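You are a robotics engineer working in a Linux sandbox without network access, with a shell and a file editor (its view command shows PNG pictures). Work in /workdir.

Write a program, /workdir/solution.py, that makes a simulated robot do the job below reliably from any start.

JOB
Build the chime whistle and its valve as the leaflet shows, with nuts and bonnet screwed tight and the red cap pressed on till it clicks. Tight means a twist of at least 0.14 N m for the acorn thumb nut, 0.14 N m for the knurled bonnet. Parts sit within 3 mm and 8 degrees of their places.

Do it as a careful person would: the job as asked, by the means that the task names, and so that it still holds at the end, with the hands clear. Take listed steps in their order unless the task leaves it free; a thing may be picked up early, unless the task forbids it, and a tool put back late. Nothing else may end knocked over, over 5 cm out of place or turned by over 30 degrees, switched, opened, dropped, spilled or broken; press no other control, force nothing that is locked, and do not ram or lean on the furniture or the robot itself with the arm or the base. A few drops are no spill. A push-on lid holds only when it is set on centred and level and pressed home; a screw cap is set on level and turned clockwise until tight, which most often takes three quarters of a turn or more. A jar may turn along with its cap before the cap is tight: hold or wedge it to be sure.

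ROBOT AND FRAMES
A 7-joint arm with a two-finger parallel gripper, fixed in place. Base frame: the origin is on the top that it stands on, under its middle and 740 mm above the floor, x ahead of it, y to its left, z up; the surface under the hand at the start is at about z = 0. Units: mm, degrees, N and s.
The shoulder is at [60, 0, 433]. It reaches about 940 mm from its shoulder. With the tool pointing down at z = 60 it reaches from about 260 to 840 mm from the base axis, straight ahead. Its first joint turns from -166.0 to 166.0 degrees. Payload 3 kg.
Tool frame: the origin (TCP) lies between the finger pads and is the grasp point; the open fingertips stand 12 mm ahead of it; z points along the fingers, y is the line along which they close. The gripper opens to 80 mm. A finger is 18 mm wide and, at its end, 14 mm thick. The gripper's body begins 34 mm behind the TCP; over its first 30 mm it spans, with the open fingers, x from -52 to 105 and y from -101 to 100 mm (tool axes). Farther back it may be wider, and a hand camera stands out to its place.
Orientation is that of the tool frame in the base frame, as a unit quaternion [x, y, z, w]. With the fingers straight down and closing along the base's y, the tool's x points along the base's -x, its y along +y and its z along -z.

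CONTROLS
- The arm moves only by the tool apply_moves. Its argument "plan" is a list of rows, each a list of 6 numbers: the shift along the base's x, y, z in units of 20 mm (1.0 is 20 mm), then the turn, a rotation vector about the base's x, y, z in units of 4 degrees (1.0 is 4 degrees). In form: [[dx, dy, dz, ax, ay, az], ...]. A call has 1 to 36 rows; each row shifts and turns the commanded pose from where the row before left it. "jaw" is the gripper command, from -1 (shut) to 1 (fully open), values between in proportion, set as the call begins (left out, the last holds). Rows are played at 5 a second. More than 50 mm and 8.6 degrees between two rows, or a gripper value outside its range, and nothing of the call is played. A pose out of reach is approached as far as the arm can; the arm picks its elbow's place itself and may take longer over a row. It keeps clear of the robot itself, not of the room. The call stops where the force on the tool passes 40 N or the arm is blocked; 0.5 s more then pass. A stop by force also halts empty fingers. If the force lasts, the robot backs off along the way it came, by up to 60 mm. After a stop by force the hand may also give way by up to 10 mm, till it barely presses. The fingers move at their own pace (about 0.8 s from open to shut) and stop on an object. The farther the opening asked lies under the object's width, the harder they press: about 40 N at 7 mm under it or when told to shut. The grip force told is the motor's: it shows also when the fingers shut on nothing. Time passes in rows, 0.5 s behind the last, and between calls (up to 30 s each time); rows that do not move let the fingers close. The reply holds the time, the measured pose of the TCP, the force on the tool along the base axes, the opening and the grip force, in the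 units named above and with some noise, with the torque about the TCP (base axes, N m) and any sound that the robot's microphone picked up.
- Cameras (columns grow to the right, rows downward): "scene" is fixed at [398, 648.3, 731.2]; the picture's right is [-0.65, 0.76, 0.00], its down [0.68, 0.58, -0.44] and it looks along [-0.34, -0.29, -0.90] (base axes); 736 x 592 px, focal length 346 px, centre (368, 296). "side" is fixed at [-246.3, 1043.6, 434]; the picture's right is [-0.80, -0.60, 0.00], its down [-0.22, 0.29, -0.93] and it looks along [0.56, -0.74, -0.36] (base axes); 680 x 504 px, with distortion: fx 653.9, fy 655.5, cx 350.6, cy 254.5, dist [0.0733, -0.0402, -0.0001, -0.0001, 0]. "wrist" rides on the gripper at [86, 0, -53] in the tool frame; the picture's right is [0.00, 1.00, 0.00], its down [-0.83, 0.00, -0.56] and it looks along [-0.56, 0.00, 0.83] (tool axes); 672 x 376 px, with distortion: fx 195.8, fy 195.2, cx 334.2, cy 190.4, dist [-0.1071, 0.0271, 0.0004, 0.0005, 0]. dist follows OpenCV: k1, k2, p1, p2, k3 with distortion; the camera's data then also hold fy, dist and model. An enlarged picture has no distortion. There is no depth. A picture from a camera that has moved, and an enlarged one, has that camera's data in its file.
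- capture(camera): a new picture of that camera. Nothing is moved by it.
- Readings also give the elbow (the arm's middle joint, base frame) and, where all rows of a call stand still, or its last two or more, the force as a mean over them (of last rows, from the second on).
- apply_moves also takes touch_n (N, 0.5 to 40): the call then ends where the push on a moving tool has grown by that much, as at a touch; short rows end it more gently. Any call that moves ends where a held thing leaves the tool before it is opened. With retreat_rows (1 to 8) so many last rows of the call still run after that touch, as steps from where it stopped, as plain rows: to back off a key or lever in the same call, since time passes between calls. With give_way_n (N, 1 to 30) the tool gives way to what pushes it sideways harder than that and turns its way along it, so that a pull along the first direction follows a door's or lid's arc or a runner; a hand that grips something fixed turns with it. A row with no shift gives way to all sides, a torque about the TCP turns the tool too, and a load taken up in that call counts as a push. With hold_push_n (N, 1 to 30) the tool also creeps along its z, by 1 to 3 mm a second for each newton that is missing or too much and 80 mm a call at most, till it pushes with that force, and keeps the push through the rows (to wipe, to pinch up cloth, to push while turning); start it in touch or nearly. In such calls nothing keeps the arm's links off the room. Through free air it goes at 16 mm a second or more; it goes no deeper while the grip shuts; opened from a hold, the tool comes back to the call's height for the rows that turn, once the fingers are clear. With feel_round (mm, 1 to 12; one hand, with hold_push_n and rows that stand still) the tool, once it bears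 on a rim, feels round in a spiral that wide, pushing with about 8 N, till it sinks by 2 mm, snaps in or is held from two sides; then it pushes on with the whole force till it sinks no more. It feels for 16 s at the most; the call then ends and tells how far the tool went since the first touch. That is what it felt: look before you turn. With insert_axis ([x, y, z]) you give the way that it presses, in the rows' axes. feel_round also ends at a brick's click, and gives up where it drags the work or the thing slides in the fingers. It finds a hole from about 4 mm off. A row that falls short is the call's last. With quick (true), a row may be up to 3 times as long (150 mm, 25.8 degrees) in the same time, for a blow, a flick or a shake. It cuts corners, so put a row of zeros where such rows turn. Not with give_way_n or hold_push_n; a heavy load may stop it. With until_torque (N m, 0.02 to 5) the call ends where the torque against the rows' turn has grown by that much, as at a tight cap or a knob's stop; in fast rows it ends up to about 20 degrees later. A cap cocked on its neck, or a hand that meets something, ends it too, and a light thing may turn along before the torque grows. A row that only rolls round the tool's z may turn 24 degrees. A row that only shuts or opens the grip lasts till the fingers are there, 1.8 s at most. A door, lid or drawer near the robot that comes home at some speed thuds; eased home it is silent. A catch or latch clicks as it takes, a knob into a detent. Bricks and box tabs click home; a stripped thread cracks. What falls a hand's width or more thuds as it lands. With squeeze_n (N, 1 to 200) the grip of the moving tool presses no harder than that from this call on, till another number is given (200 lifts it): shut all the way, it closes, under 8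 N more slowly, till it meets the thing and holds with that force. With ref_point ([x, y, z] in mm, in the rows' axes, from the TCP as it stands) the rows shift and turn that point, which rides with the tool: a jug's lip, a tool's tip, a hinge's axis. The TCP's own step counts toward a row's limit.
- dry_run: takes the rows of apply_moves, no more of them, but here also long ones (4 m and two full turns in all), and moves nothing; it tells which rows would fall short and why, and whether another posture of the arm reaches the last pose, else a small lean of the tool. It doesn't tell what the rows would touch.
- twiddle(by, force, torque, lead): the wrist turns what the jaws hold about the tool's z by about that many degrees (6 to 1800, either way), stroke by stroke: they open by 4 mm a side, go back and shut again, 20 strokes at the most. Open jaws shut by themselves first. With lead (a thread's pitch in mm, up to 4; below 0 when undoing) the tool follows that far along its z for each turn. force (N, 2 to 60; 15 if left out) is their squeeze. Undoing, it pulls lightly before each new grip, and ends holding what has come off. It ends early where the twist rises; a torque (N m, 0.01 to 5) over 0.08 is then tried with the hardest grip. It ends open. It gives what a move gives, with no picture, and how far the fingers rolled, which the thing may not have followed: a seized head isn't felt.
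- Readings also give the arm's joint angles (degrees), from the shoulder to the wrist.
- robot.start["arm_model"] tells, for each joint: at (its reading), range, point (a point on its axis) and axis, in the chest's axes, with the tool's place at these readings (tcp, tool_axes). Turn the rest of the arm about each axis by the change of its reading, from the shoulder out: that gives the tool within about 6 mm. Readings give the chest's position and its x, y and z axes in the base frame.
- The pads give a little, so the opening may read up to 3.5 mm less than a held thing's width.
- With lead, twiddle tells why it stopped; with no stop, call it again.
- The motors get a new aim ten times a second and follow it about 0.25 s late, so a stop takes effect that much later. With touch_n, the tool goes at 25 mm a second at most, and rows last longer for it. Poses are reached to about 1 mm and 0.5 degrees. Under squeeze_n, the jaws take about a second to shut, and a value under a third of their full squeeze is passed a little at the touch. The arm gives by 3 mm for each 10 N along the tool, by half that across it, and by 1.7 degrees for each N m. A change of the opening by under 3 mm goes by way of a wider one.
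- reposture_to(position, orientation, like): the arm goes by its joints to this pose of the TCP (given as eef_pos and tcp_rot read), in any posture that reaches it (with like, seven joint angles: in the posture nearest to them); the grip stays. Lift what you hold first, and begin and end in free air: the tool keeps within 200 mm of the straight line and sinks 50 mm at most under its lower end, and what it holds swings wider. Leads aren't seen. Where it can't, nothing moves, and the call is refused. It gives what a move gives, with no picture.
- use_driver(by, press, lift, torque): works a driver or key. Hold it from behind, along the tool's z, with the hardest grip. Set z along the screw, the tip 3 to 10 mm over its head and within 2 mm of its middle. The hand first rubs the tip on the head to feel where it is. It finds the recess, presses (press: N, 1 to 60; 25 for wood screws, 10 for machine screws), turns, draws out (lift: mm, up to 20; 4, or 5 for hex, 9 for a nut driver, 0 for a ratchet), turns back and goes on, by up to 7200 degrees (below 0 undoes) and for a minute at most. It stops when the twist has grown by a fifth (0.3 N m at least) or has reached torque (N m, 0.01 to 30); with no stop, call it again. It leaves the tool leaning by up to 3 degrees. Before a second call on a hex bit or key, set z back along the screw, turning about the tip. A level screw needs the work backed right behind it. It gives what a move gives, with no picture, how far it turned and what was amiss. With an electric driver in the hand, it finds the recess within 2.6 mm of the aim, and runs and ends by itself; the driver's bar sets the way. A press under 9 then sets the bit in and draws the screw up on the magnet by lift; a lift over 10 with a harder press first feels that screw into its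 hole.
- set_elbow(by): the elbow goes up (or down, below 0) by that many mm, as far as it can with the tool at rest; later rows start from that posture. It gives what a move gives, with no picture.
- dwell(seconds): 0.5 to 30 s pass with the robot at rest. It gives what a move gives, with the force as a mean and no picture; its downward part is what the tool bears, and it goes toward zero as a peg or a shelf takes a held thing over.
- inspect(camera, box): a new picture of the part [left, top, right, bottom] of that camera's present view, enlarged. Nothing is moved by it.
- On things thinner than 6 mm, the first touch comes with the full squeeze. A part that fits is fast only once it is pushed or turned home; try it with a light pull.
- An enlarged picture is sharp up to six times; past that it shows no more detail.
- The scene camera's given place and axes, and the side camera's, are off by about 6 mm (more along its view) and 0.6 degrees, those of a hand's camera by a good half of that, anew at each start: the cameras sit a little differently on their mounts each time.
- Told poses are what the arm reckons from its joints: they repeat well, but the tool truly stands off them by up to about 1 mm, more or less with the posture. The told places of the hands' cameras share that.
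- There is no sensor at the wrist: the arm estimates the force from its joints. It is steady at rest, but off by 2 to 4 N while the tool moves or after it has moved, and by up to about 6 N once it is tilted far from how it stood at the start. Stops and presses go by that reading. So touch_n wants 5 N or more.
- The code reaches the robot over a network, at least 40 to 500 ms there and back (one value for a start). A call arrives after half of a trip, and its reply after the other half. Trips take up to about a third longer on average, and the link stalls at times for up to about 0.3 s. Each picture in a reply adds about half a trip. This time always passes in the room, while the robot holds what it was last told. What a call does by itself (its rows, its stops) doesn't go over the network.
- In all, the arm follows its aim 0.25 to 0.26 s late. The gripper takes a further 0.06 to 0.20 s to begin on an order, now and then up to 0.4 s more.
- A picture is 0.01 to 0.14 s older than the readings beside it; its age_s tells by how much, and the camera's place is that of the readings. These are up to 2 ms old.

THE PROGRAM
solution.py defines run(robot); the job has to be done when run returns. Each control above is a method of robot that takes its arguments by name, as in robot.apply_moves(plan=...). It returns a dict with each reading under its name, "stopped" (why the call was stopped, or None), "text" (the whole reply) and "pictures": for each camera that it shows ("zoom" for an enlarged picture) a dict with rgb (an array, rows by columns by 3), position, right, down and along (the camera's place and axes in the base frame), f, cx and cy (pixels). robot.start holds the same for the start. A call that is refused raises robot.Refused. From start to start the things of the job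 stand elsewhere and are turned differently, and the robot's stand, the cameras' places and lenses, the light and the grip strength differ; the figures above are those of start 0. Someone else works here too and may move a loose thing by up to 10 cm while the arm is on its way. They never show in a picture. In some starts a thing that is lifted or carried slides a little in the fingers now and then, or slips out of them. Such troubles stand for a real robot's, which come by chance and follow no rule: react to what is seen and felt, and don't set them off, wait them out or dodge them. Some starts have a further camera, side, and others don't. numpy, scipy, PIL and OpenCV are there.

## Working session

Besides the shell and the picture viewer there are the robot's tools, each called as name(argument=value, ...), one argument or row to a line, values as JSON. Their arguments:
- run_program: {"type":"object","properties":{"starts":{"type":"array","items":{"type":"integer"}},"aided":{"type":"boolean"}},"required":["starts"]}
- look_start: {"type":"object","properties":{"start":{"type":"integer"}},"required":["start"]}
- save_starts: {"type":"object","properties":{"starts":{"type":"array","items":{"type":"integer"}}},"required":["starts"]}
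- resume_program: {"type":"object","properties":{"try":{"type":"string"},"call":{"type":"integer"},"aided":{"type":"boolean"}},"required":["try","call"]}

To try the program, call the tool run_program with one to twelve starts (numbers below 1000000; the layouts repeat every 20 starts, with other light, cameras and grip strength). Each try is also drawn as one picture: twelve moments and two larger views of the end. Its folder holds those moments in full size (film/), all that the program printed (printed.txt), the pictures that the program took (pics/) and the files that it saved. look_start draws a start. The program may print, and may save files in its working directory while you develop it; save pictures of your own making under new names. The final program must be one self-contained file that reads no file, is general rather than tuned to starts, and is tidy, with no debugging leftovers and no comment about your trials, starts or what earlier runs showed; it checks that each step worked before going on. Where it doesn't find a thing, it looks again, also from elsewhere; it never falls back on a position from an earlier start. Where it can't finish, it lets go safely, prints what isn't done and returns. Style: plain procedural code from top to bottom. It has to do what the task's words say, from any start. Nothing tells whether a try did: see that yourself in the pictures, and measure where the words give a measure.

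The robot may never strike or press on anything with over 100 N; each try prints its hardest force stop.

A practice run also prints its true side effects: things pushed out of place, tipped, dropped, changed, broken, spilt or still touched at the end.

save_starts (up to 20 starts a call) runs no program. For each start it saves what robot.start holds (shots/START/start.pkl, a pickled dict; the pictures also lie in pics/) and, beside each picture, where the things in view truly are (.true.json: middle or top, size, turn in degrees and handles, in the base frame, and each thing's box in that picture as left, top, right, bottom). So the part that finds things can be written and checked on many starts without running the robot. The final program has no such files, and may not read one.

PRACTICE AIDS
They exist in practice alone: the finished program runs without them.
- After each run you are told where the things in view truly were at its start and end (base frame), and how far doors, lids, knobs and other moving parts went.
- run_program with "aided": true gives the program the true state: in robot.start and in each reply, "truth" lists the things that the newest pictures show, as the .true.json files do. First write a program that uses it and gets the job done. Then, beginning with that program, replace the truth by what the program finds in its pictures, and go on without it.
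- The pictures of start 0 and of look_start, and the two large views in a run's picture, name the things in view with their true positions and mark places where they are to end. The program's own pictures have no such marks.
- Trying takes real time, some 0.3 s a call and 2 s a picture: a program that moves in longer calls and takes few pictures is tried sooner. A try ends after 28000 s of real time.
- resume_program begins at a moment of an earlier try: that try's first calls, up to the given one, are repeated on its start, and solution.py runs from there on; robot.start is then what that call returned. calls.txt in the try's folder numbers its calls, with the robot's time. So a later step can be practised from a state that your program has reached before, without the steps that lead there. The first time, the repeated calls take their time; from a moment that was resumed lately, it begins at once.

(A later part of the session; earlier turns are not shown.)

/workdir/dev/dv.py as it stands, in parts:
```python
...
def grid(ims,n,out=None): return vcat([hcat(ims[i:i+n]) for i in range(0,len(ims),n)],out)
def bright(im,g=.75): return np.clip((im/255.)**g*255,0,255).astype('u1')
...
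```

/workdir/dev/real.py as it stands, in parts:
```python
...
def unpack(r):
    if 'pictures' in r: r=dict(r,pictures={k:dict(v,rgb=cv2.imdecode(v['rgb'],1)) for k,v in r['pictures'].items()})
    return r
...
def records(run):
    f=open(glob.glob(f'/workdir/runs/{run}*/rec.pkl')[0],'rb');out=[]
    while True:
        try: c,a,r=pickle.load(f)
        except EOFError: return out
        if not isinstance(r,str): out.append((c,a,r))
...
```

run_program(
  starts=[260,261,262,264,265,267,271,276],
  aided=true,
)

```text
start 260: the program ran to its end; ended at 954 s after 434 calls; force stops 0; side effects: none; picture: runs/030_start260/film.png
truly, at the start (base frame, mm): whistle manifold middle [354.0, 302.0, 70.0], turned -83.0 degrees; small steam chamber middle [125.0, 365.0, 11.0], turned 69.0 degrees; small whistle spindle middle [127.0, 622.0, 9.0], turned 82.0 degrees; small whistle bell middle [529.0, 566.0, 23.0], turned 33.0 degrees; middle steam chamber middle [265.0, 470.0, 11.0], turned 145.0 degrees; middle whistle spindle middle [269.0, 742.0, 35.0], turned 119.0 degrees; middle whistle bell middle [249.0, 362.0, 29.0], turned -115.0 degrees; large steam chamber middle [184.0, 554.0, 21.0], turned 106.0 degrees; large whistle spindle middle [467.0, 592.0, 52.0], turned 167.0 degrees; large whistle bell middle [215.0, 278.0, 36.0], turned -34.0 degrees; valve spring middle [238.0, 175.0, 15.0], turned 52.0 degrees; valve plunger middle [304.0, 153.0, 6.0], turned -159.0 degrees; acorn thumb nut middle [295.0, -64.0, 23.0], turned -150.0 degrees; acorn thumb nut middle [231.0, -138.0, 13.0], turned -129.0 degrees; acorn thumb nut middle [209.0, 36.0, 23.0], turned 102.0 degrees; knurled bonnet middle [377.0, -113.0, 17.0], turned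 -97.0 degrees
truly, at the end (base frame, mm): whistle manifold middle [354.0, 302.0, 70.0], turned -83.0 degrees; small steam chamber middle [343.0, 393.0, 43.0], turned 22.0 degrees; small whistle spindle middle [157.0, 589.0, 14.0], turned 70.0 degrees; small whistle bell middle [529.0, 566.0, 23.0], turned 33.0 degrees; middle steam chamber middle [350.0, 337.0, 43.0], turned 126.0 degrees; middle whistle spindle middle [269.0, 742.0, 35.0], turned 119.0 degrees; middle whistle bell middle [249.0, 362.0, 29.0], turned -115.0 degrees; large steam chamber middle [358.0, 276.0, 43.0], turned 69.0 degrees; large whistle spindle middle [467.0, 592.0, 52.0], turned 167.0 degrees; large whistle bell middle [215.0, 278.0, 36.0], turned -34.0 degrees; valve spring middle [238.0, 175.0, 15.0], turned 52.0 degrees; valve plunger middle [304.0, 153.0, 6.0], turned -159.0 degrees; acorn thumb nut middle [295.0, -64.0, 23.0], turned -150.0 degrees; acorn thumb nut middle [231.0, -138.0, 13.0], turned -129.0 degrees; acorn thumb nut middle [209.0, 36.0, 23.0], turned 102.0 degrees; knurled bonnet middle [377.0, -113.0, 17.0], turned -97.0 degrees
[98 194s] large chamber: the large chamber slipped out of the fingers
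[136 265s] small spindle: the small spindle slipped out of the fingers
[151 299s] small spindle: the small spindle is not where it was
[181 391s] small spindle: the small spindle is not where it was
[245 529s] small spindle: the small spindle is not in sight
[304 665s] small spindle: the small spindle is not in sight
[362 803s] small spindle: the small spindle is not in sight
[427 946s] small spindle: the small spindle is not in sight
[427 946s] Stopping: dev: too many tries. Not done: small spindle, middle spindle, large spindle, small bell, middle bell, large bell, nut on the small bell, nut on the middle bell, nut on the large bell, spring, plunger, bonnet, red cap.
[430 954s] end, real 1238 cpu 273

start 261: the program ran to its end; ended at 1228 s after 638 calls; force stops 0; side effects: none; picture: runs/030_start261/film.png
truly, at the start (base frame, mm): whistle manifold middle [384.0, -93.0, 70.0], turned -134.0 degrees; small steam chamber middle [366.0, 6.0, 11.0], turned -121.0 degrees; small whistle spindle middle [390.0, -218.0, 29.0], turned 51.0 degrees; small whistle bell middle [665.0, 223.0, 23.0], turned 111.0 degrees; middle steam chamber middle [648.0, 280.0, 11.0], turned -55.0 degrees; middle whistle spindle middle [569.0, 282.0, 45.0], turned 75.0 degrees; middle whistle bell middle [500.0, 224.0, 39.0], turned 76.0 degrees; large steam chamber middle [572.0, 109.0, 21.0], turned -42.0 degrees; large whistle spindle middle [430.0, 202.0, 52.0], turned -8.0 degrees; large whistle bell middle [308.0, 55.0, 36.0], turned -158.0 degrees; valve spring middle [182.0, -13.0, 15.0], turned -84.0 degrees; valve plunger middle [204.0, -203.0, 32.0], turned -124.0 degrees; acorn thumb nut middle [152.0, -196.0, 23.0], turned 134.0 degrees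; acorn thumb nut middle [451.0, -134.0, 13.0], turned -63.0 degrees; acorn thumb nut middle [263.0, -338.0, 23.0], turned -147.0 degrees; knurled bonnet middle [92.0, -455.0, 17.0], turned 42.0 degrees
truly, at the end (base frame, mm): whistle manifold middle [384.0, -93.0, 70.0], turned -134.0 degrees; small steam chamber middle [448.0, -27.0, 43.0], turned -126.0 degrees; small whistle spindle middle [448.0, -27.0, 73.0], turned 108.0 degrees; small whistle bell middle [448.0, -27.0, 84.0], turned -175.0 degrees; middle steam chamber middle [409.0, -67.0, 43.0], turned -100.0 degrees; middle whistle spindle middle [409.0, -67.0, 79.0], turned 62.0 degrees; middle whistle bell middle [409.0, -67.0, 90.0], turned 15.0 degrees; large steam chamber middle [366.0, -111.0, 43.0], turned -148.0 degrees; large whistle spindle middle [365.0, -111.0, 86.0], turned -161.0 degrees; large whistle bell middle [365.0, -111.0, 97.0], turned 170.0 degrees; valve spring middle [333.0, -57.0, 6.0], turned -13.0 degrees; valve plunger middle [204.0, -203.0, 32.0], turned -124.0 degrees; acorn thumb nut middle [448.0, -27.0, 124.0], turned -71.0 degrees; acorn thumb nut middle [409.0, -67.0, 137.0], turned 99.0 degrees; acorn thumb nut middle [366.0, -112.0, 151.0], turned -91.0 degrees; knurled bonnet middle [92.0, -455.0, 17.0], turned 42.0 degrees
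[100 199s] middle chamber: the middle chamber slipped out of the fingers
[137 258s] large chamber: the large chamber slipped out of the fingers
[174 321s] small spindle: the small spindle slipped out of the fingers
[210 378s] middle spindle: the middle spindle slipped out of the fingers
[248 434s] large spindle: the large spindle slipped out of the fingers
[286 498s] small bell: the small bell slipped out of the fingers
[329 564s] middle bell: the middle bell slipped out of the fingers
[388 662s] nut on the small bell: the nut slipped out of the fingers
[430 734s] nut on the middle bell: the nut slipped out of the fingers
[472 806s] nut on the large bell: the nut slipped out of the fingers
[537 927s] spring: the spring slipped out of the fingers
[547 940s] spring: the spring cannot be taken
[551 976s] spring: the spring cannot be taken
[585 1068s] spring: the spring cannot be taken
[593 1108s] spring: the spring cannot be taken
[597 1142s] spring: the spring cannot be taken
[607 1191s] spring: the spring cannot be taken
[607 1191s] Stopping: dev: too many tries. Not done: spring, plunger, bonnet, red cap.
[610 1228s] end, real 1865 cpu 485

start 262: the program ran to its end; ended at 1278 s after 699 calls; force stops 0; side effects: cw bell middle on the floor; picture: runs/030_start262/film.png
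truly, at the start (base frame, mm): whistle manifold middle [411.0, 48.0, 70.0], turned -42.0 degrees; small steam chamber middle [533.0, 351.0, 11.0], turned -114.0 degrees; small whistle spindle middle [626.0, 109.0, 39.0], turned -84.0 degrees; small whistle bell middle [776.0, 41.0, 13.0], turned -145.0 degrees; middle steam chamber middle [564.0, 279.0, 21.0], turned -55.0 degrees; middle whistle spindle middle [766.0, 273.0, 35.0], turned 80.0 degrees; middle whistle bell middle [863.0, 116.0, 15.0], turned 80.0 degrees; large steam chamber middle [536.0, 102.0, 11.0], turned -3.0 degrees; large whistle spindle middle [692.0, 376.0, 42.0], turned 37.0 degrees; large whistle bell middle [440.0, 196.0, 36.0], turned -43.0 degrees; valve spring middle [266.0, -373.0, 25.0], turned -96.0 degrees; valve plunger middle [474.0, -103.0, 22.0], turned 19.0 degrees; acorn thumb nut middle [215.0, -111.0, 23.0], turned -158.0 degrees; acorn thumb nut middle [388.0, -104.0, 13.0], turned -59.0 degrees; acorn thumb nut middle [310.0, -27.0, 13.0], turned 99.0 degrees; knurled bonnet middle [162.0, -229.0, 27.0], turned -59.0 degrees
truly, at the end (base frame, mm): whistle manifold middle [411.0, 48.0, 70.0], turned -42.0 degrees; small steam chamber middle [344.0, 110.0, 43.0], turned -138.0 degrees; small whistle spindle middle [343.0, 110.0, 73.0], turned -98.0 degrees; small whistle bell middle [343.0, 109.0, 84.0], turned -154.0 degrees; middle steam chamber middle [385.0, 72.0, 43.0], turned -76.0 degrees; middle whistle spindle middle [385.0, 72.0, 79.0], turned 72.0 degrees; middle whistle bell middle [1099.0, 546.0, -711.0], turned -60.0 degrees; large steam chamber middle [431.0, 30.0, 43.0], turned -17.0 degrees; large whistle spindle middle [431.0, 31.0, 86.0],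 turned -73.0 degrees; large whistle bell middle [440.0, 196.0, 36.0], turned -43.0 degrees; valve spring middle [266.0, -373.0, 25.0], turned -96.0 degrees; valve plunger middle [474.0, -103.0, 22.0], turned 19.0 degrees; acorn thumb nut middle [215.0, -111.0, 23.0], turned -158.0 degrees; acorn thumb nut middle [388.0, -104.0, 13.0], turned -59.0 degrees; acorn thumb nut middle [310.0, -27.0, 13.0], turned 99.0 degrees; knurled bonnet middle [162.0, -229.0, 27.0], turned -59.0 degrees
[97 189s] middle chamber: the middle chamber slipped out of the fingers
[156 284s] small spindle: the small spindle slipped out of the fingers
[196 358s] middle spindle: the middle spindle slipped out of the fingers
[256 469s] large spindle: the large spindle slipped out of the fingers
[293 540s] small bell: the small bell slipped out of the fingers
[356 654s] middle bell: the middle bell slipped out of the fingers
[411 764s] middle bell: the middle bell is not in sight
[459 858s] middle bell: the middle bell is not in sight
[513 952s] middle bell: the middle bell is not in sight
[571 1072s] middle bell: the middle bell is not in sight
[622 1172s] middle bell: the middle bell is not in sight
[676 1274s] middle bell: the middle bell is not in sight
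[676 1274s] Stopping: dev: too many tries. Not done: middle bell, large bell, nut on the small bell, nut on the middle bell, nut on the large bell, spring, plunger, bonnet, red cap.
[679 1278s] end, real 1568 cpu 240

start 264: the program ran to its end; ended at 1687 s after 785 calls; force stops 0; side effects: cw bell middle was dropped, not set down; cw bell large was dropped, not set down; cw cup large was dropped, not set down; cw cup middle was dropped, not set down; picture: runs/030_start264/film.png
truly, at the start (base frame, mm): whistle manifold middle [395.0, -38.0, 70.0], turned -28.0 degrees; small steam chamber middle [582.0, 59.0, 11.0], turned -122.0 degrees; small whistle spindle middle [757.0, 327.0, 29.0], turned -8.0 degrees; small whistle bell middle [409.0, 151.0, 23.0], turned -28.0 degrees; middle steam chamber middle [334.0, 142.0, 11.0], turned 157.0 degrees; middle whistle spindle middle [509.0, 242.0, 45.0], turned 116.0 degrees; middle whistle bell middle [823.0, 237.0, 16.0], turned 107.0 degrees; large steam chamber middle [482.0, 49.0, 11.0], turned -28.0 degrees; large whistle spindle middle [438.0, 264.0, 42.0], turned -26.0 degrees; large whistle bell middle [524.0, 349.0, 19.0], turned -145.0 degrees; valve spring middle [569.0, -16.0, 15.0], turned -61.0 degrees; valve plunger middle [267.0, -133.0, 32.0], turned 156.0 degrees; acorn thumb nut middle [175.0, -303.0, 23.0], turned -137.0 degrees; acorn thumb nut middle [208.0, -227.0, 23.0], turned 132.0 degrees; acorn thumb nut middle [189.0, -83.0, 23.0], turned 54.0 degrees; knurled bonnet middle [305.0, -416.0, 17.0], turned -84.0 degrees
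truly, at the end (base frame, mm): whistle manifold middle [395.0, -39.0, 70.0], turned -28.0 degrees; small steam chamber middle [314.0, 5.0, 43.0], turned 27.0 degrees; small whistle spindle middle [314.0, 5.0, 73.0], turned 161.0 degrees; small whistle bell middle [314.0, 5.0, 84.0], turned -39.0 degrees; middle steam chamber middle [363.0, -22.0, 43.0], turned -15.0 degrees; middle whistle spindle middle [363.0, -21.0, 79.0], turned -48.0 degrees; middle whistle bell middle [363.0, -21.0, 90.0], turned 92.0 degrees; large steam chamber middle [418.0, -51.0, 43.0], turned -47.0 degrees; large whistle spindle middle [418.0, -51.0, 86.0], turned -70.0 degrees; large whistle bell middle [417.0, -51.0, 97.0], turned -38.0 degrees; valve spring middle [475.0, -82.0, 59.0], turned -96.0 degrees; valve plunger middle [475.0, -83.0, 88.0], turned -172.0 degrees; acorn thumb nut middle [417.0, -51.0, 151.0], turned 73.0 degrees; acorn thumb nut middle [314.0, 5.0, 124.0], turned 97.0 degrees; acorn thumb nut middle [363.0, -21.0, 137.0], turned -166.0 degrees; knurled bonnet middle [475.0, -83.0, 73.0], turned -154.0 degrees
[62 167s] small chamber: the small chamber slipped out of the fingers
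[100 262s] middle chamber: the middle chamber slipped out of the fingers
[138 344s] large chamber: the large chamber slipped out of the fingers
[175 419s] small spindle: the small spindle slipped out of the fingers
[214 503s] middle spindle: the middle spindle slipped out of the fingers
[229 538s] middle spindle: the middle spindle slipped out of the fingers
[289 678s] large spindle: the large spindle slipped out of the fingers
[325 748s] small bell: the small bell slipped out of the fingers
[366 830s] middle bell: the middle bell slipped out of the fingers
[403 902s] large bell: the large bell cannot be put on as it is held
[407 912s] large bell: the large bell slipped out of the fingers
[443 991s] nut on the small bell: the nut slipped out of the fingers
[484 1086s] nut on the middle bell: the nut slipped out of the fingers
[543 1198s] spring: the spring is not in sight
[580 1265s] plunger: the plunger slipped out of the fingers
[619 1346s] bonnet: the bonnet slipped out of the fingers
[713 1618s] red cap: the cap slipped out of the fingers
[754 1687s] end, real 2342 cpu 356

start 265: the program ran to its end; ended at 797 s after 424 calls; force stops 0; side effects: none; picture: runs/030_start265/film.png
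truly, at the start (base frame, mm): whistle manifold middle [405.0, -308.0, 70.0], turned -180.0 degrees; small steam chamber middle [673.0, -122.0, 11.0], turned 141.0 degrees; small whistle spindle middle [659.0, -522.0, 29.0], turned 108.0 degrees; small whistle bell middle [852.0, -250.0, 23.0], turned -102.0 degrees; middle steam chamber middle [358.0, -153.0, 11.0], turned 108.0 degrees; middle whistle spindle middle [799.0, -200.0, 45.0], turned -155.0 degrees; middle whistle bell middle [682.0, -173.0, 39.0], turned -86.0 degrees; large steam chamber middle [842.0, -183.0, 11.0], turned -139.0 degrees; large whistle spindle middle [491.0, -175.0, 42.0], turned -66.0 degrees; large whistle bell middle [487.0, -419.0, 36.0], turned -36.0 degrees; valve spring middle [-45.0, -327.0, 15.0], turned 78.0 degrees; valve plunger middle [40.0, -469.0, 32.0], turned -110.0 degrees; acorn thumb nut middle [433.0, -171.0, 13.0], turned -8.0 degrees; acorn thumb nut middle [307.0, -139.0, 13.0], turned 55.0 degrees; acorn thumb nut middle [243.0, -240.0, 13.0], turned -35.0 degrees; knurled bonnet middle [31.0, -224.0, 27.0], turned 13.0 degrees
truly, at the end (base frame, mm): whistle manifold middle [405.0, -308.0, 70.0], turned -180.0 degrees; small steam chamber middle [497.0, -307.0, 43.0], turned -131.0 degrees; small whistle spindle middle [497.0, -308.0, 73.0], turned 10.0 degrees; small whistle bell middle [497.0, -308.0, 84.0], turned -170.0 degrees; middle steam chamber middle [441.0, -307.0, 43.0], turned 56.0 degrees; middle whistle spindle middle [441.0, -308.0, 79.0], turned 10.0 degrees; middle whistle bell middle [441.0, -308.0, 90.0], turned -83.0 degrees; large steam chamber middle [379.0, -308.0, 43.0], turned -175.0 degrees; large whistle spindle middle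 [379.0, -307.0, 86.0], turned -91.0 degrees; large whistle bell middle [358.0, -407.0, 19.0], turned 88.0 degrees; valve spring middle [-45.0, -327.0, 15.0], turned 78.0 degrees; valve plunger middle [40.0, -469.0, 32.0], turned -110.0 degrees; acorn thumb nut middle [433.0, -171.0, 13.0], turned -8.0 degrees; acorn thumb nut middle [307.0, -139.0, 13.0], turned 55.0 degrees; acorn thumb nut middle [243.0, -240.0, 13.0], turned -35.0 degrees; knurled bonnet middle [31.0, -224.0, 27.0], turned 13.0 degrees
[57 110s] small chamber: the small chamber slipped out of the fingers
[96 178s] middle chamber: the middle chamber slipped out of the fingers
[134 238s] large chamber: the middle spindle slipped out of the fingers
[220 368s] middle spindle: the middle spindle slipped out of the fingers
[235 398s] middle spindle: the middle spindle slipped out of the fingers
[296 490s] small bell: the small bell slipped out of the fingers
[333 548s] middle bell: the middle bell slipped out of the fingers
[381 652s] large bell: the large bell slipped out of the fingers
[385 656s] large bell: the large bell cannot be taken
[389 680s] large bell: the large bell cannot be taken
[393 708s] large bell: the large bell cannot be taken
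[398 727s] large bell: the large bell cannot be taken
[403 749s] large bell: the large bell cannot be taken
[407 770s] large bell: the large bell cannot be taken
[407 770s] Stopping: dev: too many tries. Not done: large bell, nut on the small bell, nut on the middle bell, nut on the large bell, spring, plunger, bonnet, red cap.
[410 797s] end, real 1225 cpu 297

start 267: the program ran to its end; ended at 1186 s after 522 calls; force stops 0; side effects: none; picture: runs/030_start267/film.png
truly, at the start (base frame, mm): whistle manifold middle [300.0, -330.0, 70.0], turned 180.0 degrees; small steam chamber middle [301.0, -216.0, 11.0], turned 23.0 degrees; small whistle spindle middle [253.0, -235.0, 29.0], turned 15.0 degrees; small whistle bell middle [680.0, -160.0, 33.0], turned -159.0 degrees; middle steam chamber middle [534.0, -204.0, 21.0], turned 112.0 degrees; middle whistle spindle middle [696.0, -510.0, 35.0], turned -21.0 degrees; middle whistle bell middle [416.0, -255.0, 29.0], turned 90.0 degrees; large steam chamber middle [644.0, -341.0, 21.0], turned 110.0 degrees; large whistle spindle middle [600.0, -518.0, 12.0], turned 173.0 degrees; large whistle bell middle [259.0, -118.0, 36.0], turned -73.0 degrees; valve spring middle [-87.0, -502.0, 15.0], turned 29.0 degrees; valve plunger middle [-126.0, -256.0, 22.0], turned 91.0 degrees; acorn thumb nut middle [395.0, -430.0, 13.0], turned 49.0 degrees; acorn thumb nut middle [-38.0, -373.0, 23.0], turned 43.0 degrees; acorn thumb nut middle [100.0, -281.0, 23.0], turned -84.0 degrees; knurled bonnet middle [-5.0, -440.0, 27.0], turned -114.0 degrees
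truly, at the end (base frame, mm): whistle manifold middle [300.0, -330.0, 70.0], turned -180.0 degrees; small steam chamber middle [392.0, -330.0, 43.0], turned -55.0 degrees; small whistle spindle middle [392.0, -330.0, 73.0], turned 33.0 degrees; small whistle bell middle [392.0, -330.0, 84.0], turned 30.0 degrees; middle steam chamber middle [336.0, -330.0, 43.0], turned 180.0 degrees; middle whistle spindle middle [336.0, -330.0, 79.0], turned 152.0 degrees; middle whistle bell middle [336.0, -330.0, 90.0], turned 45.0 degrees; large steam chamber middle [274.0, -330.0, 43.0], turned 95.0 degrees; large whistle spindle middle [274.0, -330.0, 86.0], turned 100.0 degrees; large whistle bell middle [274.0, -330.0, 97.0], turned 132.0 degrees; valve spring middle [-87.0, -502.0, 15.0], turned 29.0 degrees; valve plunger middle [-126.0, -256.0, 22.0], turned 91.0 degrees; acorn thumb nut middle [344.0, -420.0, 13.0], turned 49.0 degrees; acorn thumb nut middle [336.0, -330.0, 137.0], turned 70.0 degrees; acorn thumb nut middle [392.0, -330.0, 124.0], turned -125.0 degrees; knurled bonnet middle [-5.0, -440.0, 27.0], turned -114.0 degrees
[61 153s] small chamber: the small chamber slipped out of the fingers
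[100 216s] middle chamber: the middle chamber slipped out of the fingers
[155 345s] large chamber: the large chamber slipped out of the fingers
[214 429s] middle spindle: the middle spindle slipped out of the fingers
[256 504s] large spindle: the large spindle slipped out of the fingers
[332 690s] small bell: the small bell slipped out of the fingers
[442 869s] nut on the middle bell: the nut slipped out of the fingers
[480 939s] nut on the large bell: the nut cannot be taken
[483 974s] nut on the large bell: the nut cannot be taken
[487 1008s] nut on the large bell: the nut cannot be taken
[491 1042s] nut on the large bell: the nut cannot be taken
[495 1076s] nut on the large bell: the nut cannot be taken
[500 1117s] nut on the large bell: the nut cannot be taken
[504 1151s] nut on the large bell: the nut cannot be taken
[504 1151s] Stopping: dev: too many tries. Not done: nut on the large bell, spring, plunger, bonnet, red cap.
[507 1186s] end, real 2237 cpu 916

start 271: the program ran to its end; ended at 1505 s after 685 calls; force stops 0; side effects: none; picture: runs/030_start271/film.png
truly, at the start (base frame, mm): whistle manifold middle [358.0, -75.0, 70.0], turned -134.0 degrees; small steam chamber middle [565.0, 290.0, 21.0], turned 164.0 degrees; small whistle spindle middle [596.0, 95.0, 39.0], turned 142.0 degrees; small whistle bell middle [745.0, 9.0, 13.0], turned 34.0 degrees; middle steam chamber middle [528.0, 228.0, 21.0], turned -51.0 degrees; middle whistle spindle middle [716.0, 173.0, 35.0], turned -150.0 degrees; middle whistle bell middle [310.0, 25.0, 29.0], turned 7.0 degrees; large steam chamber middle [393.0, 184.0, 14.0], turned -70.0 degrees; large whistle spindle middle [405.0, 260.0, 12.0], turned 36.0 degrees; large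 whistle bell middle [633.0, 299.0, 18.0], turned 130.0 degrees; valve spring middle [206.0, -499.0, 15.0], turned -110.0 degrees; valve plunger middle [108.0, -437.0, 22.0], turned -111.0 degrees; acorn thumb nut middle [253.0, -57.0, 13.0], turned 161.0 degrees; acorn thumb nut middle [32.0, -283.0, 23.0], turned -131.0 degrees; acorn thumb nut middle [380.0, -221.0, 13.0], turned 28.0 degrees; knurled bonnet middle [218.0, -182.0, 17.0], turned 100.0 degrees
truly, at the end (base frame, mm): whistle manifold middle [359.0, -76.0, 70.0], turned -135.0 degrees; small steam chamber middle [424.0, -12.0, 43.0], turned 129.0 degrees; small whistle spindle middle [424.0, -12.0, 73.0], turned 55.0 degrees; small whistle bell middle [424.0, -12.0, 84.0], turned -83.0 degrees; middle steam chamber middle [385.0, -51.0, 43.0], turned -73.0 degrees; middle whistle spindle middle [385.0, -51.0, 79.0], turned -133.0 degrees; middle whistle bell middle [384.0, -51.0, 90.0], turned -4.0 degrees; large steam chamber middle [340.0, -94.0, 43.0], turned -109.0 degrees; large whistle spindle middle [340.0, -95.0, 86.0], turned 107.0 degrees; large whistle bell middle [341.0, -95.0, 97.0], turned 45.0 degrees; valve spring middle [206.0, -499.0, 15.0], turned -110.0 degrees; valve plunger middle [108.0, -437.0, 22.0], turned -111.0 degrees; acorn thumb nut middle [384.0, -51.0, 137.0], turned -123.0 degrees; acorn thumb nut middle [424.0, -11.0, 124.0], turned 106.0 degrees; acorn thumb nut middle [372.0, -112.0, 25.0], turned 26.0 degrees; knurled bonnet middle [218.0, -182.0, 17.0], turned 100.0 degrees
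[59 138s] small chamber: the nut slipped out of the fingers
[79 193s] small chamber: the nut slipped out of the fingers
[118 260s] middle chamber: the middle chamber slipped out of the fingers
[158 344s] large chamber: the large chamber slipped out of the fingers
[203 447s] small spindle: the small spindle slipped out of the fingers
[218 474s] small spindle: the small spindle slipped out of the fingers
[282 594s] large spindle: the large spindle slipped out of the fingers
[310 643s] large spindle: the large spindle does not go on
[323 657s] large spindle: the large spindle does not go on
[372 745s] middle bell: the middle bell slipped out of the fingers
[424 849s] large bell: the large bell slipped out of the fingers
[494 1019s] nut on the small bell: the nut slipped out of the fingers
[532 1088s] nut on the small bell: a move fell short (None)
[571 1158s] nut on the middle bell: the nut slipped out of the fingers
[614 1259s] nut on the large bell: the nut slipped out of the fingers
[629 1320s] nut on the large bell: the nut slipped out of the fingers
[636 1333s] nut on the large bell: the nut cannot be taken
[640 1367s] nut on the large bell: the nut cannot be taken
[644 1401s] nut on the large bell: the nut cannot be taken
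[648 1436s] nut on the large bell: the nut cannot be taken
[652 1470s] nut on the large bell: the nut cannot be taken
[652 1470s] Stopping: dev: too many tries. Not done: nut on the large bell, spring, plunger, bonnet, red cap.
[655 1505s] end, real 3164 cpu 1518

start 276: the program ran to its end; ended at 1714 s after 860 calls; force stops 1, the hardest at 40 N; side effects: cw button is still touched; picture: runs/030_start276/film.png
truly, at the start (base frame, mm): whistle manifold middle [423.0, 34.0, 70.0], turned -59.0 degrees; small steam chamber middle [840.0, 131.0, 11.0], turned 137.0 degrees; small whistle spindle middle [716.0, 279.0, 39.0], turned 78.0 degrees; small whistle bell middle [586.0, 393.0, 23.0], turned 133.0 degrees; middle steam chamber middle [600.0, 36.0, 13.0], turned -52.0 degrees; middle whistle spindle middle [646.0, 360.0, 45.0], turned -153.0 degrees; middle whistle bell middle [435.0, 225.0, 29.0], turned -15.0 degrees; large steam chamber middle [722.0, 106.0, 21.0], turned 130.0 degrees; large whistle spindle middle [478.0, 340.0, 12.0], turned -123.0 degrees; large whistle bell middle [689.0, 212.0, 46.0], turned -175.0 degrees; valve spring middle [322.0, -151.0, 25.0], turned -81.0 degrees; valve plunger middle [251.0, -230.0, 32.0], turned -13.0 degrees; acorn thumb nut middle [171.0, -342.0, 8.0], turned 95.0 degrees; acorn thumb nut middle [240.0, 18.0, 13.0], turned -137.0 degrees; acorn thumb nut middle [386.0, -203.0, 23.0], turned -144.0 degrees; knurled bonnet middle [168.0, -185.0, 27.0], turned 130.0 degrees
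truly, at the end (base frame, mm): whistle manifold middle [422.0, 34.0, 70.0], turned -59.0 degrees; small steam chamber middle [375.0, 113.0, 43.0], turned -86.0 degrees; small whistle spindle middle [376.0, 113.0, 73.0], turned 95.0 degrees; small whistle bell middle [376.0, 113.0, 84.0], turned 92.0 degrees; middle steam chamber middle [404.0, 65.0, 43.0], turned -64.0 degrees; middle whistle spindle middle [404.0, 65.0, 79.0], turned -176.0 degrees; middle whistle bell middle [404.0, 65.0, 90.0], turned -73.0 degrees; large steam chamber middle [436.0, 12.0, 43.0], turned 128.0 degrees; large whistle spindle middle [435.0, 11.0, 86.0], turned 86.0 degrees; large whistle bell middle [436.0, 11.0, 97.0], turned 162.0 degrees; valve spring middle [469.0, -45.0, 59.0], turned 78.0 degrees; valve plunger middle [469.0, -45.0, 88.0], turned 122.0 degrees; acorn thumb nut middle [435.0, 12.0, 151.0], turned 128.0 degrees; acorn thumb nut middle [375.0, 113.0, 124.0], turned -91.0 degrees; acorn thumb nut middle [404.0, 65.0, 137.0], turned 153.0 degrees; knurled bonnet middle [469.0, -45.0, 73.0], turned -170.0 degrees
[52 118s] small chamber: the small chamber slipped out of the fingers
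[122 258s] large chamber: the large chamber slipped out of the fingers
[159 323s] small spindle: the small spindle slipped out of the fingers
[175 352s] small spindle: the small spindle slipped out of the fingers
[238 461s] large spindle: the large spindle slipped out of the fingers
[296 576s] large spindle: the large spindle slipped out of the fingers
[358 709s] small bell: the small bell slipped out of the fingers
[395 772s] middle bell: the middle bell slipped out of the fingers
[412 802s] middle bell: the middle bell slipped out of the fingers
[486 943s] nut on the small bell: the nut slipped out of the fingers
[559 1079s] nut on the large bell: the nut slipped out of the fingers
[600 1150s] spring: the spring slipped out of the fingers
[633 1241s] spring: the spring was not gripped
[675 1320s] plunger: the plunger slipped out of the fingers
[719 1401s] bonnet: the bonnet slipped out of the fingers
[815 1668s] red cap: the cap slipped out of the fingers
[827 1693s] red cap: no room to put the cap down
[829 1698s] red cap: the cap cannot be put on as it is held
[829 1698s] red cap: no room to put the cap down
[829 1698s] red cap: no room to put the cap down
[829 1698s] red cap: no room to put the cap down
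[829 1698s] red cap: no room to put the cap down
[829 1698s] Stopping: dev: too many tries. Not done: red cap.
[831 1706s] While standing clear: no room to put the cap down
[833 1710s] While standing clear: no room to put the cap down
[835 1714s] While standing clear: no room to put the cap down
[835 1714s] end, real 2345 cpu 322
```

```bash
cd /workdir; for r in 264 261 276 271; do echo $r; grep -A3 "## DROP" runs/030_start$r/trace.txt | grep -v "^--\|TEXT" | sed 's/plan=.*eef=/ /; s/tim=.*eef=//; s/for=.*//' | paste - - - | cut -c1-150; done; cat dev/why.py; cat > /tmp/d.py <<'E'
from at import *
ims=[]
for run,a,b in (('260',136,152),('261',537,548),('265',381,386),('267',470,481),('271',629,637),('276',815,830)):
    R=records('030_start'+run);k=[n for n in range(a,b) if R[n][0] in('inspect','capture')]
    for n in (k[0],k[len(k)//2],k[-1]):
        pic=list(unpack(R[n][2])['pictures'].values())[0]['rgb'];ims.append(txt(bright(pic),(run,n)))
grid(ims,3,'/tmp/a.png')
E
dev/py /tmp/d.py
```

```text
264
## DROP lift	62 apply_m  [579.2, 57.3, 78.0] 	## small chamber: the small chamber slipped out of the fingers
63 apply_m  [579.0, 57.2, 97.9] 	## DROP swing	100 repostu -> [346.9, 95.6, 183.7] 
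## middle chamber: the middle chamber slipped out of the fingers	101 apply_m  [346.9, 95.6, 183.7] 	## DROP swing
138 repostu -> [462.4, 10.2, 161.6] 	## large chamber: the large chamber slipped out of the fingers	139 apply_m  [462.2, 10.1, 182.2] 
## DROP lift	175 apply_m  [756.8, 326.7, 89.4] 	## small spindle: the small spindle slipped out of the fingers
176 apply_m  [756.7, 326.4, 109.8] 	## DROP swing	214 repostu -> [454.8, 134.0, 178.5] 
## middle spindle: the middle spindle slipped out of the fingers	215 apply_m  [454.8, 133.9, 199.1] 	## DROP lift
289 apply_m  [437.0, 262.6, 101.7] 	## large spindle: the large spindle slipped out of the fingers	290 apply_m  [437.1, 262.6, 121.3] 
## DROP lift	325 apply_m  [408.2, 151.0, 93.2] 	## small bell: the small bell slipped out of the fingers
326 apply_m  [408.0, 150.8, 113.2] 	## DROP swing	366 repostu -> [733.2, 196.8, 219.5] 
## middle bell: the middle bell slipped out of the fingers	367 apply_m  [733.2, 196.8, 219.5] 	## DROP swing
407 repostu -> [504.0, 378.0, 237.6] 	## large bell: the large bell slipped out of the fingers	408 apply_m  [504.0, 378.0, 237.5] 
## DROP lift	443 apply_m  [202.6, -92.7, 69.2] 	## nut on the small bell: the nut slipped out of the fingers
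444 apply_m  [202.4, -92.6, 89.1] 	## DROP lift	484 apply_m  [217.7, -86.8, 76.6] 
## nut on the middle bell: the nut slipped out of the fingers	485 apply_m  [217.7, -86.8, 96.5] 	## DROP lift
580 apply_m  [267.1, -133.1, 75.1] 	## plunger: the plunger slipped out of the fingers	581 apply_m  [266.8, -133.0, 95.2] 
## DROP lift	619 apply_m  [303.8, -415.5, 85.6] 	## bonnet: the bonnet slipped out of the fingers
620 apply_m  [304.3, -415.6, 105.8] 	## DROP lift	713 apply_m  [191.3, -372.1, 44.1] 
## red cap: the cap slipped out of the fingers	714 apply_m  [191.4, -372.4, 64.6] 	
261
## DROP lift	100 apply_m  [648.1, 280.1, 72.9] 	## middle chamber: the middle chamber slipped out of the fingers
101 apply_m  [647.9, 280.1, 92.5] 	## DROP lift	137 apply_m  [571.9, 108.7, 61.1] 
## large chamber: the large chamber slipped out of the fingers	138 apply_m  [572.2, 109.1, 81.2] 	## DROP lift
174 apply_m  [390.1, -217.4, 101.9] 	## small spindle: the small spindle slipped out of the fingers	175 apply_m  [389.9, -217.8, 121.9] 
## DROP lift	210 apply_m  [569.1, 282.5, 109.7] 	## middle spindle: the middle spindle slipped out of the fingers
211 apply_m  [569.0, 282.4, 129.7] 	## DROP swing	248 repostu -> [406.7, 85.1, 223.4] 
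## large spindle: the large spindle slipped out of the fingers	249 apply_m  [406.7, 85.1, 223.3] 	## DROP swing
286 repostu -> [632.1, 165.0, 139.7] 	## small bell: the small bell slipped out of the fingers	287 apply_m  [632.0, 164.9, 160.2] 
## DROP lift	329 apply_m  [500.7, 225.4, 106.0] 	## middle bell: the middle bell slipped out of the fingers
330 apply_m  [499.9, 225.3, 125.8] 	## DROP lift	388 apply_m  [152.6, -196.2, 59.0] 
## nut on the small bell: the nut slipped out of the fingers	389 apply_m  [152.6, -196.2, 78.7] 	## DROP lift
430 apply_m  [300.4, 200.4, 47.4] 	## nut on the middle bell: the nut slipped out of the fingers	431 apply_m  [300.3, 200.3, 68.2] 
## DROP swing	472 repostu -> [278.8, -300.6, 156.8] 	## nut on the large bell: the nut slipped out of the fingers
473 apply_m  [279.1, -301.1, 177.2] 	## DROP swing	537 repostu -> [333.2, -47.1, 249.7] 
## spring: the spring slipped out of the fingers	538 apply_m  [333.2, -47.1, 249.6] 	
276
## DROP swing	52 repostu -> [817.4, 135.0, 139.1] 	## small chamber: the small chamber slipped out of the fingers
53 apply_m  [817.3, 135.0, 158.8] 	## DROP swing	122 repostu -> [674.8, 87.2, 151.6] 
## large chamber: the large chamber slipped out of the fingers	123 apply_m  [674.5, 87.2, 171.1] 	## DROP lift
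159 apply_m  [716.4, 278.1, 105.6] 	## small spindle: the small spindle slipped out of the fingers	160 apply_m  [716.7, 278.0, 126.3] 
## DROP swing	238 repostu -> [470.4, 314.5, 256.3] 	## large spindle: the large spindle slipped out of the fingers
239 apply_m  [470.5, 314.4, 256.2] 	## DROP lift	358 apply_m  [585.1, 392.4, 93.1] 
## small bell: the small bell slipped out of the fingers	359 apply_m  [584.5, 392.2, 113.3] 	## DROP lift
395 apply_m  [324.5, 323.4, 101.1] 	## middle bell: the middle bell slipped out of the fingers	396 apply_m  [324.3, 323.8, 120.3] 
## DROP lift	486 apply_m  [239.3, 17.2, 46.8] 	## nut on the small bell: the nut slipped out of the fingers
487 apply_m  [239.1, 17.1, 67.4] 	## DROP swing	559 repostu -> [220.2, -306.1, 244.5] 
## nut on the large bell: the nut slipped out of the fingers	560 apply_m  [220.2, -306.1, 244.4] 	## DROP lift
600 apply_m  [320.9, -150.4, 64.4] 	## spring: the spring slipped out of the fingers	601 apply_m  [321.4, -150.1, 84.0] 
## DROP swing	675 repostu -> [291.3, -194.8, 152.0] 	## plunger: the plunger slipped out of the fingers
## DROP lift	719 apply_m  [173.7, -195.5, 90.3] 	## bonnet: the bonnet slipped out of the fingers
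## DROP swing	815 repostu -> [362.7, -221.6, 229.7] 	## red cap: the cap slipped out of the fingers
271
## DROP lift	59 apply_m  [253.3, -56.1, 56.8] 	## small chamber: the nut slipped out of the fingers
60 apply_m  [252.8, -55.8, 77.4] 	## DROP swing	118 repostu -> [484.1, 137.0, 181.0] 
## middle chamber: the middle chamber slipped out of the fingers	119 apply_m  [484.4, 136.8, 180.8] 	## DROP lift
158 apply_m  [386.2, 183.4, 60.0] 	## large chamber: the large chamber slipped out of the fingers	159 apply_m  [386.6, 183.2, 80.0] 
## DROP swing	203 repostu -> [568.9, 79.1, 209.0] 	## small spindle: the small spindle slipped out of the fingers
204 apply_m  [568.9, 79.1, 209.0] 	## DROP swing	282 repostu -> [349.8, 219.1, 136.2] 
## large spindle: the large spindle slipped out of the fingers	283 apply_m  [349.6, 218.8, 157.0] 	## DROP lift
372 apply_m  [308.2, 25.4, 76.1] 	## middle bell: the middle bell slipped out of the fingers	373 apply_m  [309.0, 25.2, 95.9] 
## DROP swing	424 repostu -> [645.7, 259.8, 191.3] 	## large bell: the large bell slipped out of the fingers
425 apply_m  [645.7, 259.8, 191.2] 	## DROP swing	494 repostu -> [115.5, -281.9, 174.5] 
## nut on the small bell: the nut slipped out of the fingers	495 apply_m  [115.3, -281.7, 193.9] 	## DROP swing
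614 repostu -> [384.3, -99.4, 208.8] 	## nut on the large bell: the nut slipped out of the fingers	615 apply_m  [384.3, -99.4, 208.7] 
import sys;sys.path.insert(0,'/workdir/dev')
from pl import *
import collections
def why(cell,p,st):
    print(p['name'],p['foot'],p['axis'],'man',cell['manifold'],relative(cell['manifold'],p['foot']),'leaf',relative(cell['leaflet'],p['foot']))
    room=room_of(cell,p,False);n=collections.defaultdict(list);keys={}
    for cost,key,hold,R in grasps(p,st is None):
        q=p['foot']-R@hold['foot'];n['all'].append(key[0]);way = unit(UP - R[:, 2]) if R[2, 2] > -0.9 else UP
        if hand_clearance(room,q,R,hold['width']+8)<.6: continue
        n['clear'].append(key[0])
        if min(hand_clearance(room, q + d * way, R, hold['width'] + 8) for d in (12, 30, HOVER)) < 0.6: continue
        n['clearup'].append(key[0])
        if not posture_for(room,q,R,cell['joints']): continue
        n['reach'].append(key[0]);high=posture_for(room,q,R,cell['joints'],onward=[q+HOVER*way])
        if not high: continue
        n['hover'].append(key[0])
        if not freed(dict(cell, held=hold, opening=hold['width']), room, q + HOVER * way, R, high[0], 110): continue
        n['raised'].append(key[0]);keys[key]=hold
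    print('  ',{k:(len(v),sorted(set(v),key=str) if k!='all' else '') for k,v in n.items()})
    vp=core.viewpoint
    if st is None: return
    for key in list(keys)[::max(1,len(keys)//5)]:
        c=[0]
        def v(*a): c[0]+=1;return vp(*a)
        core.viewpoint=v;r=plan_placing(cell,room,keys[key],st);core.viewpoint=vp;print('  ',key,'ways',c[0],r and round(r['cost'],1))
if __name__=='__main__':
  for lay,k in eval(sys.argv[1]):
    m,cell=world(lay,k,0,float(sys.argv[2]) if len(sys.argv)>2 else 0);st=STEPS[k];p=[q for q in cell['loose'] if q['name']==st['name']][0]
    print(lay,end=' ');why(cell,p,st);why(cell,p,None)
```

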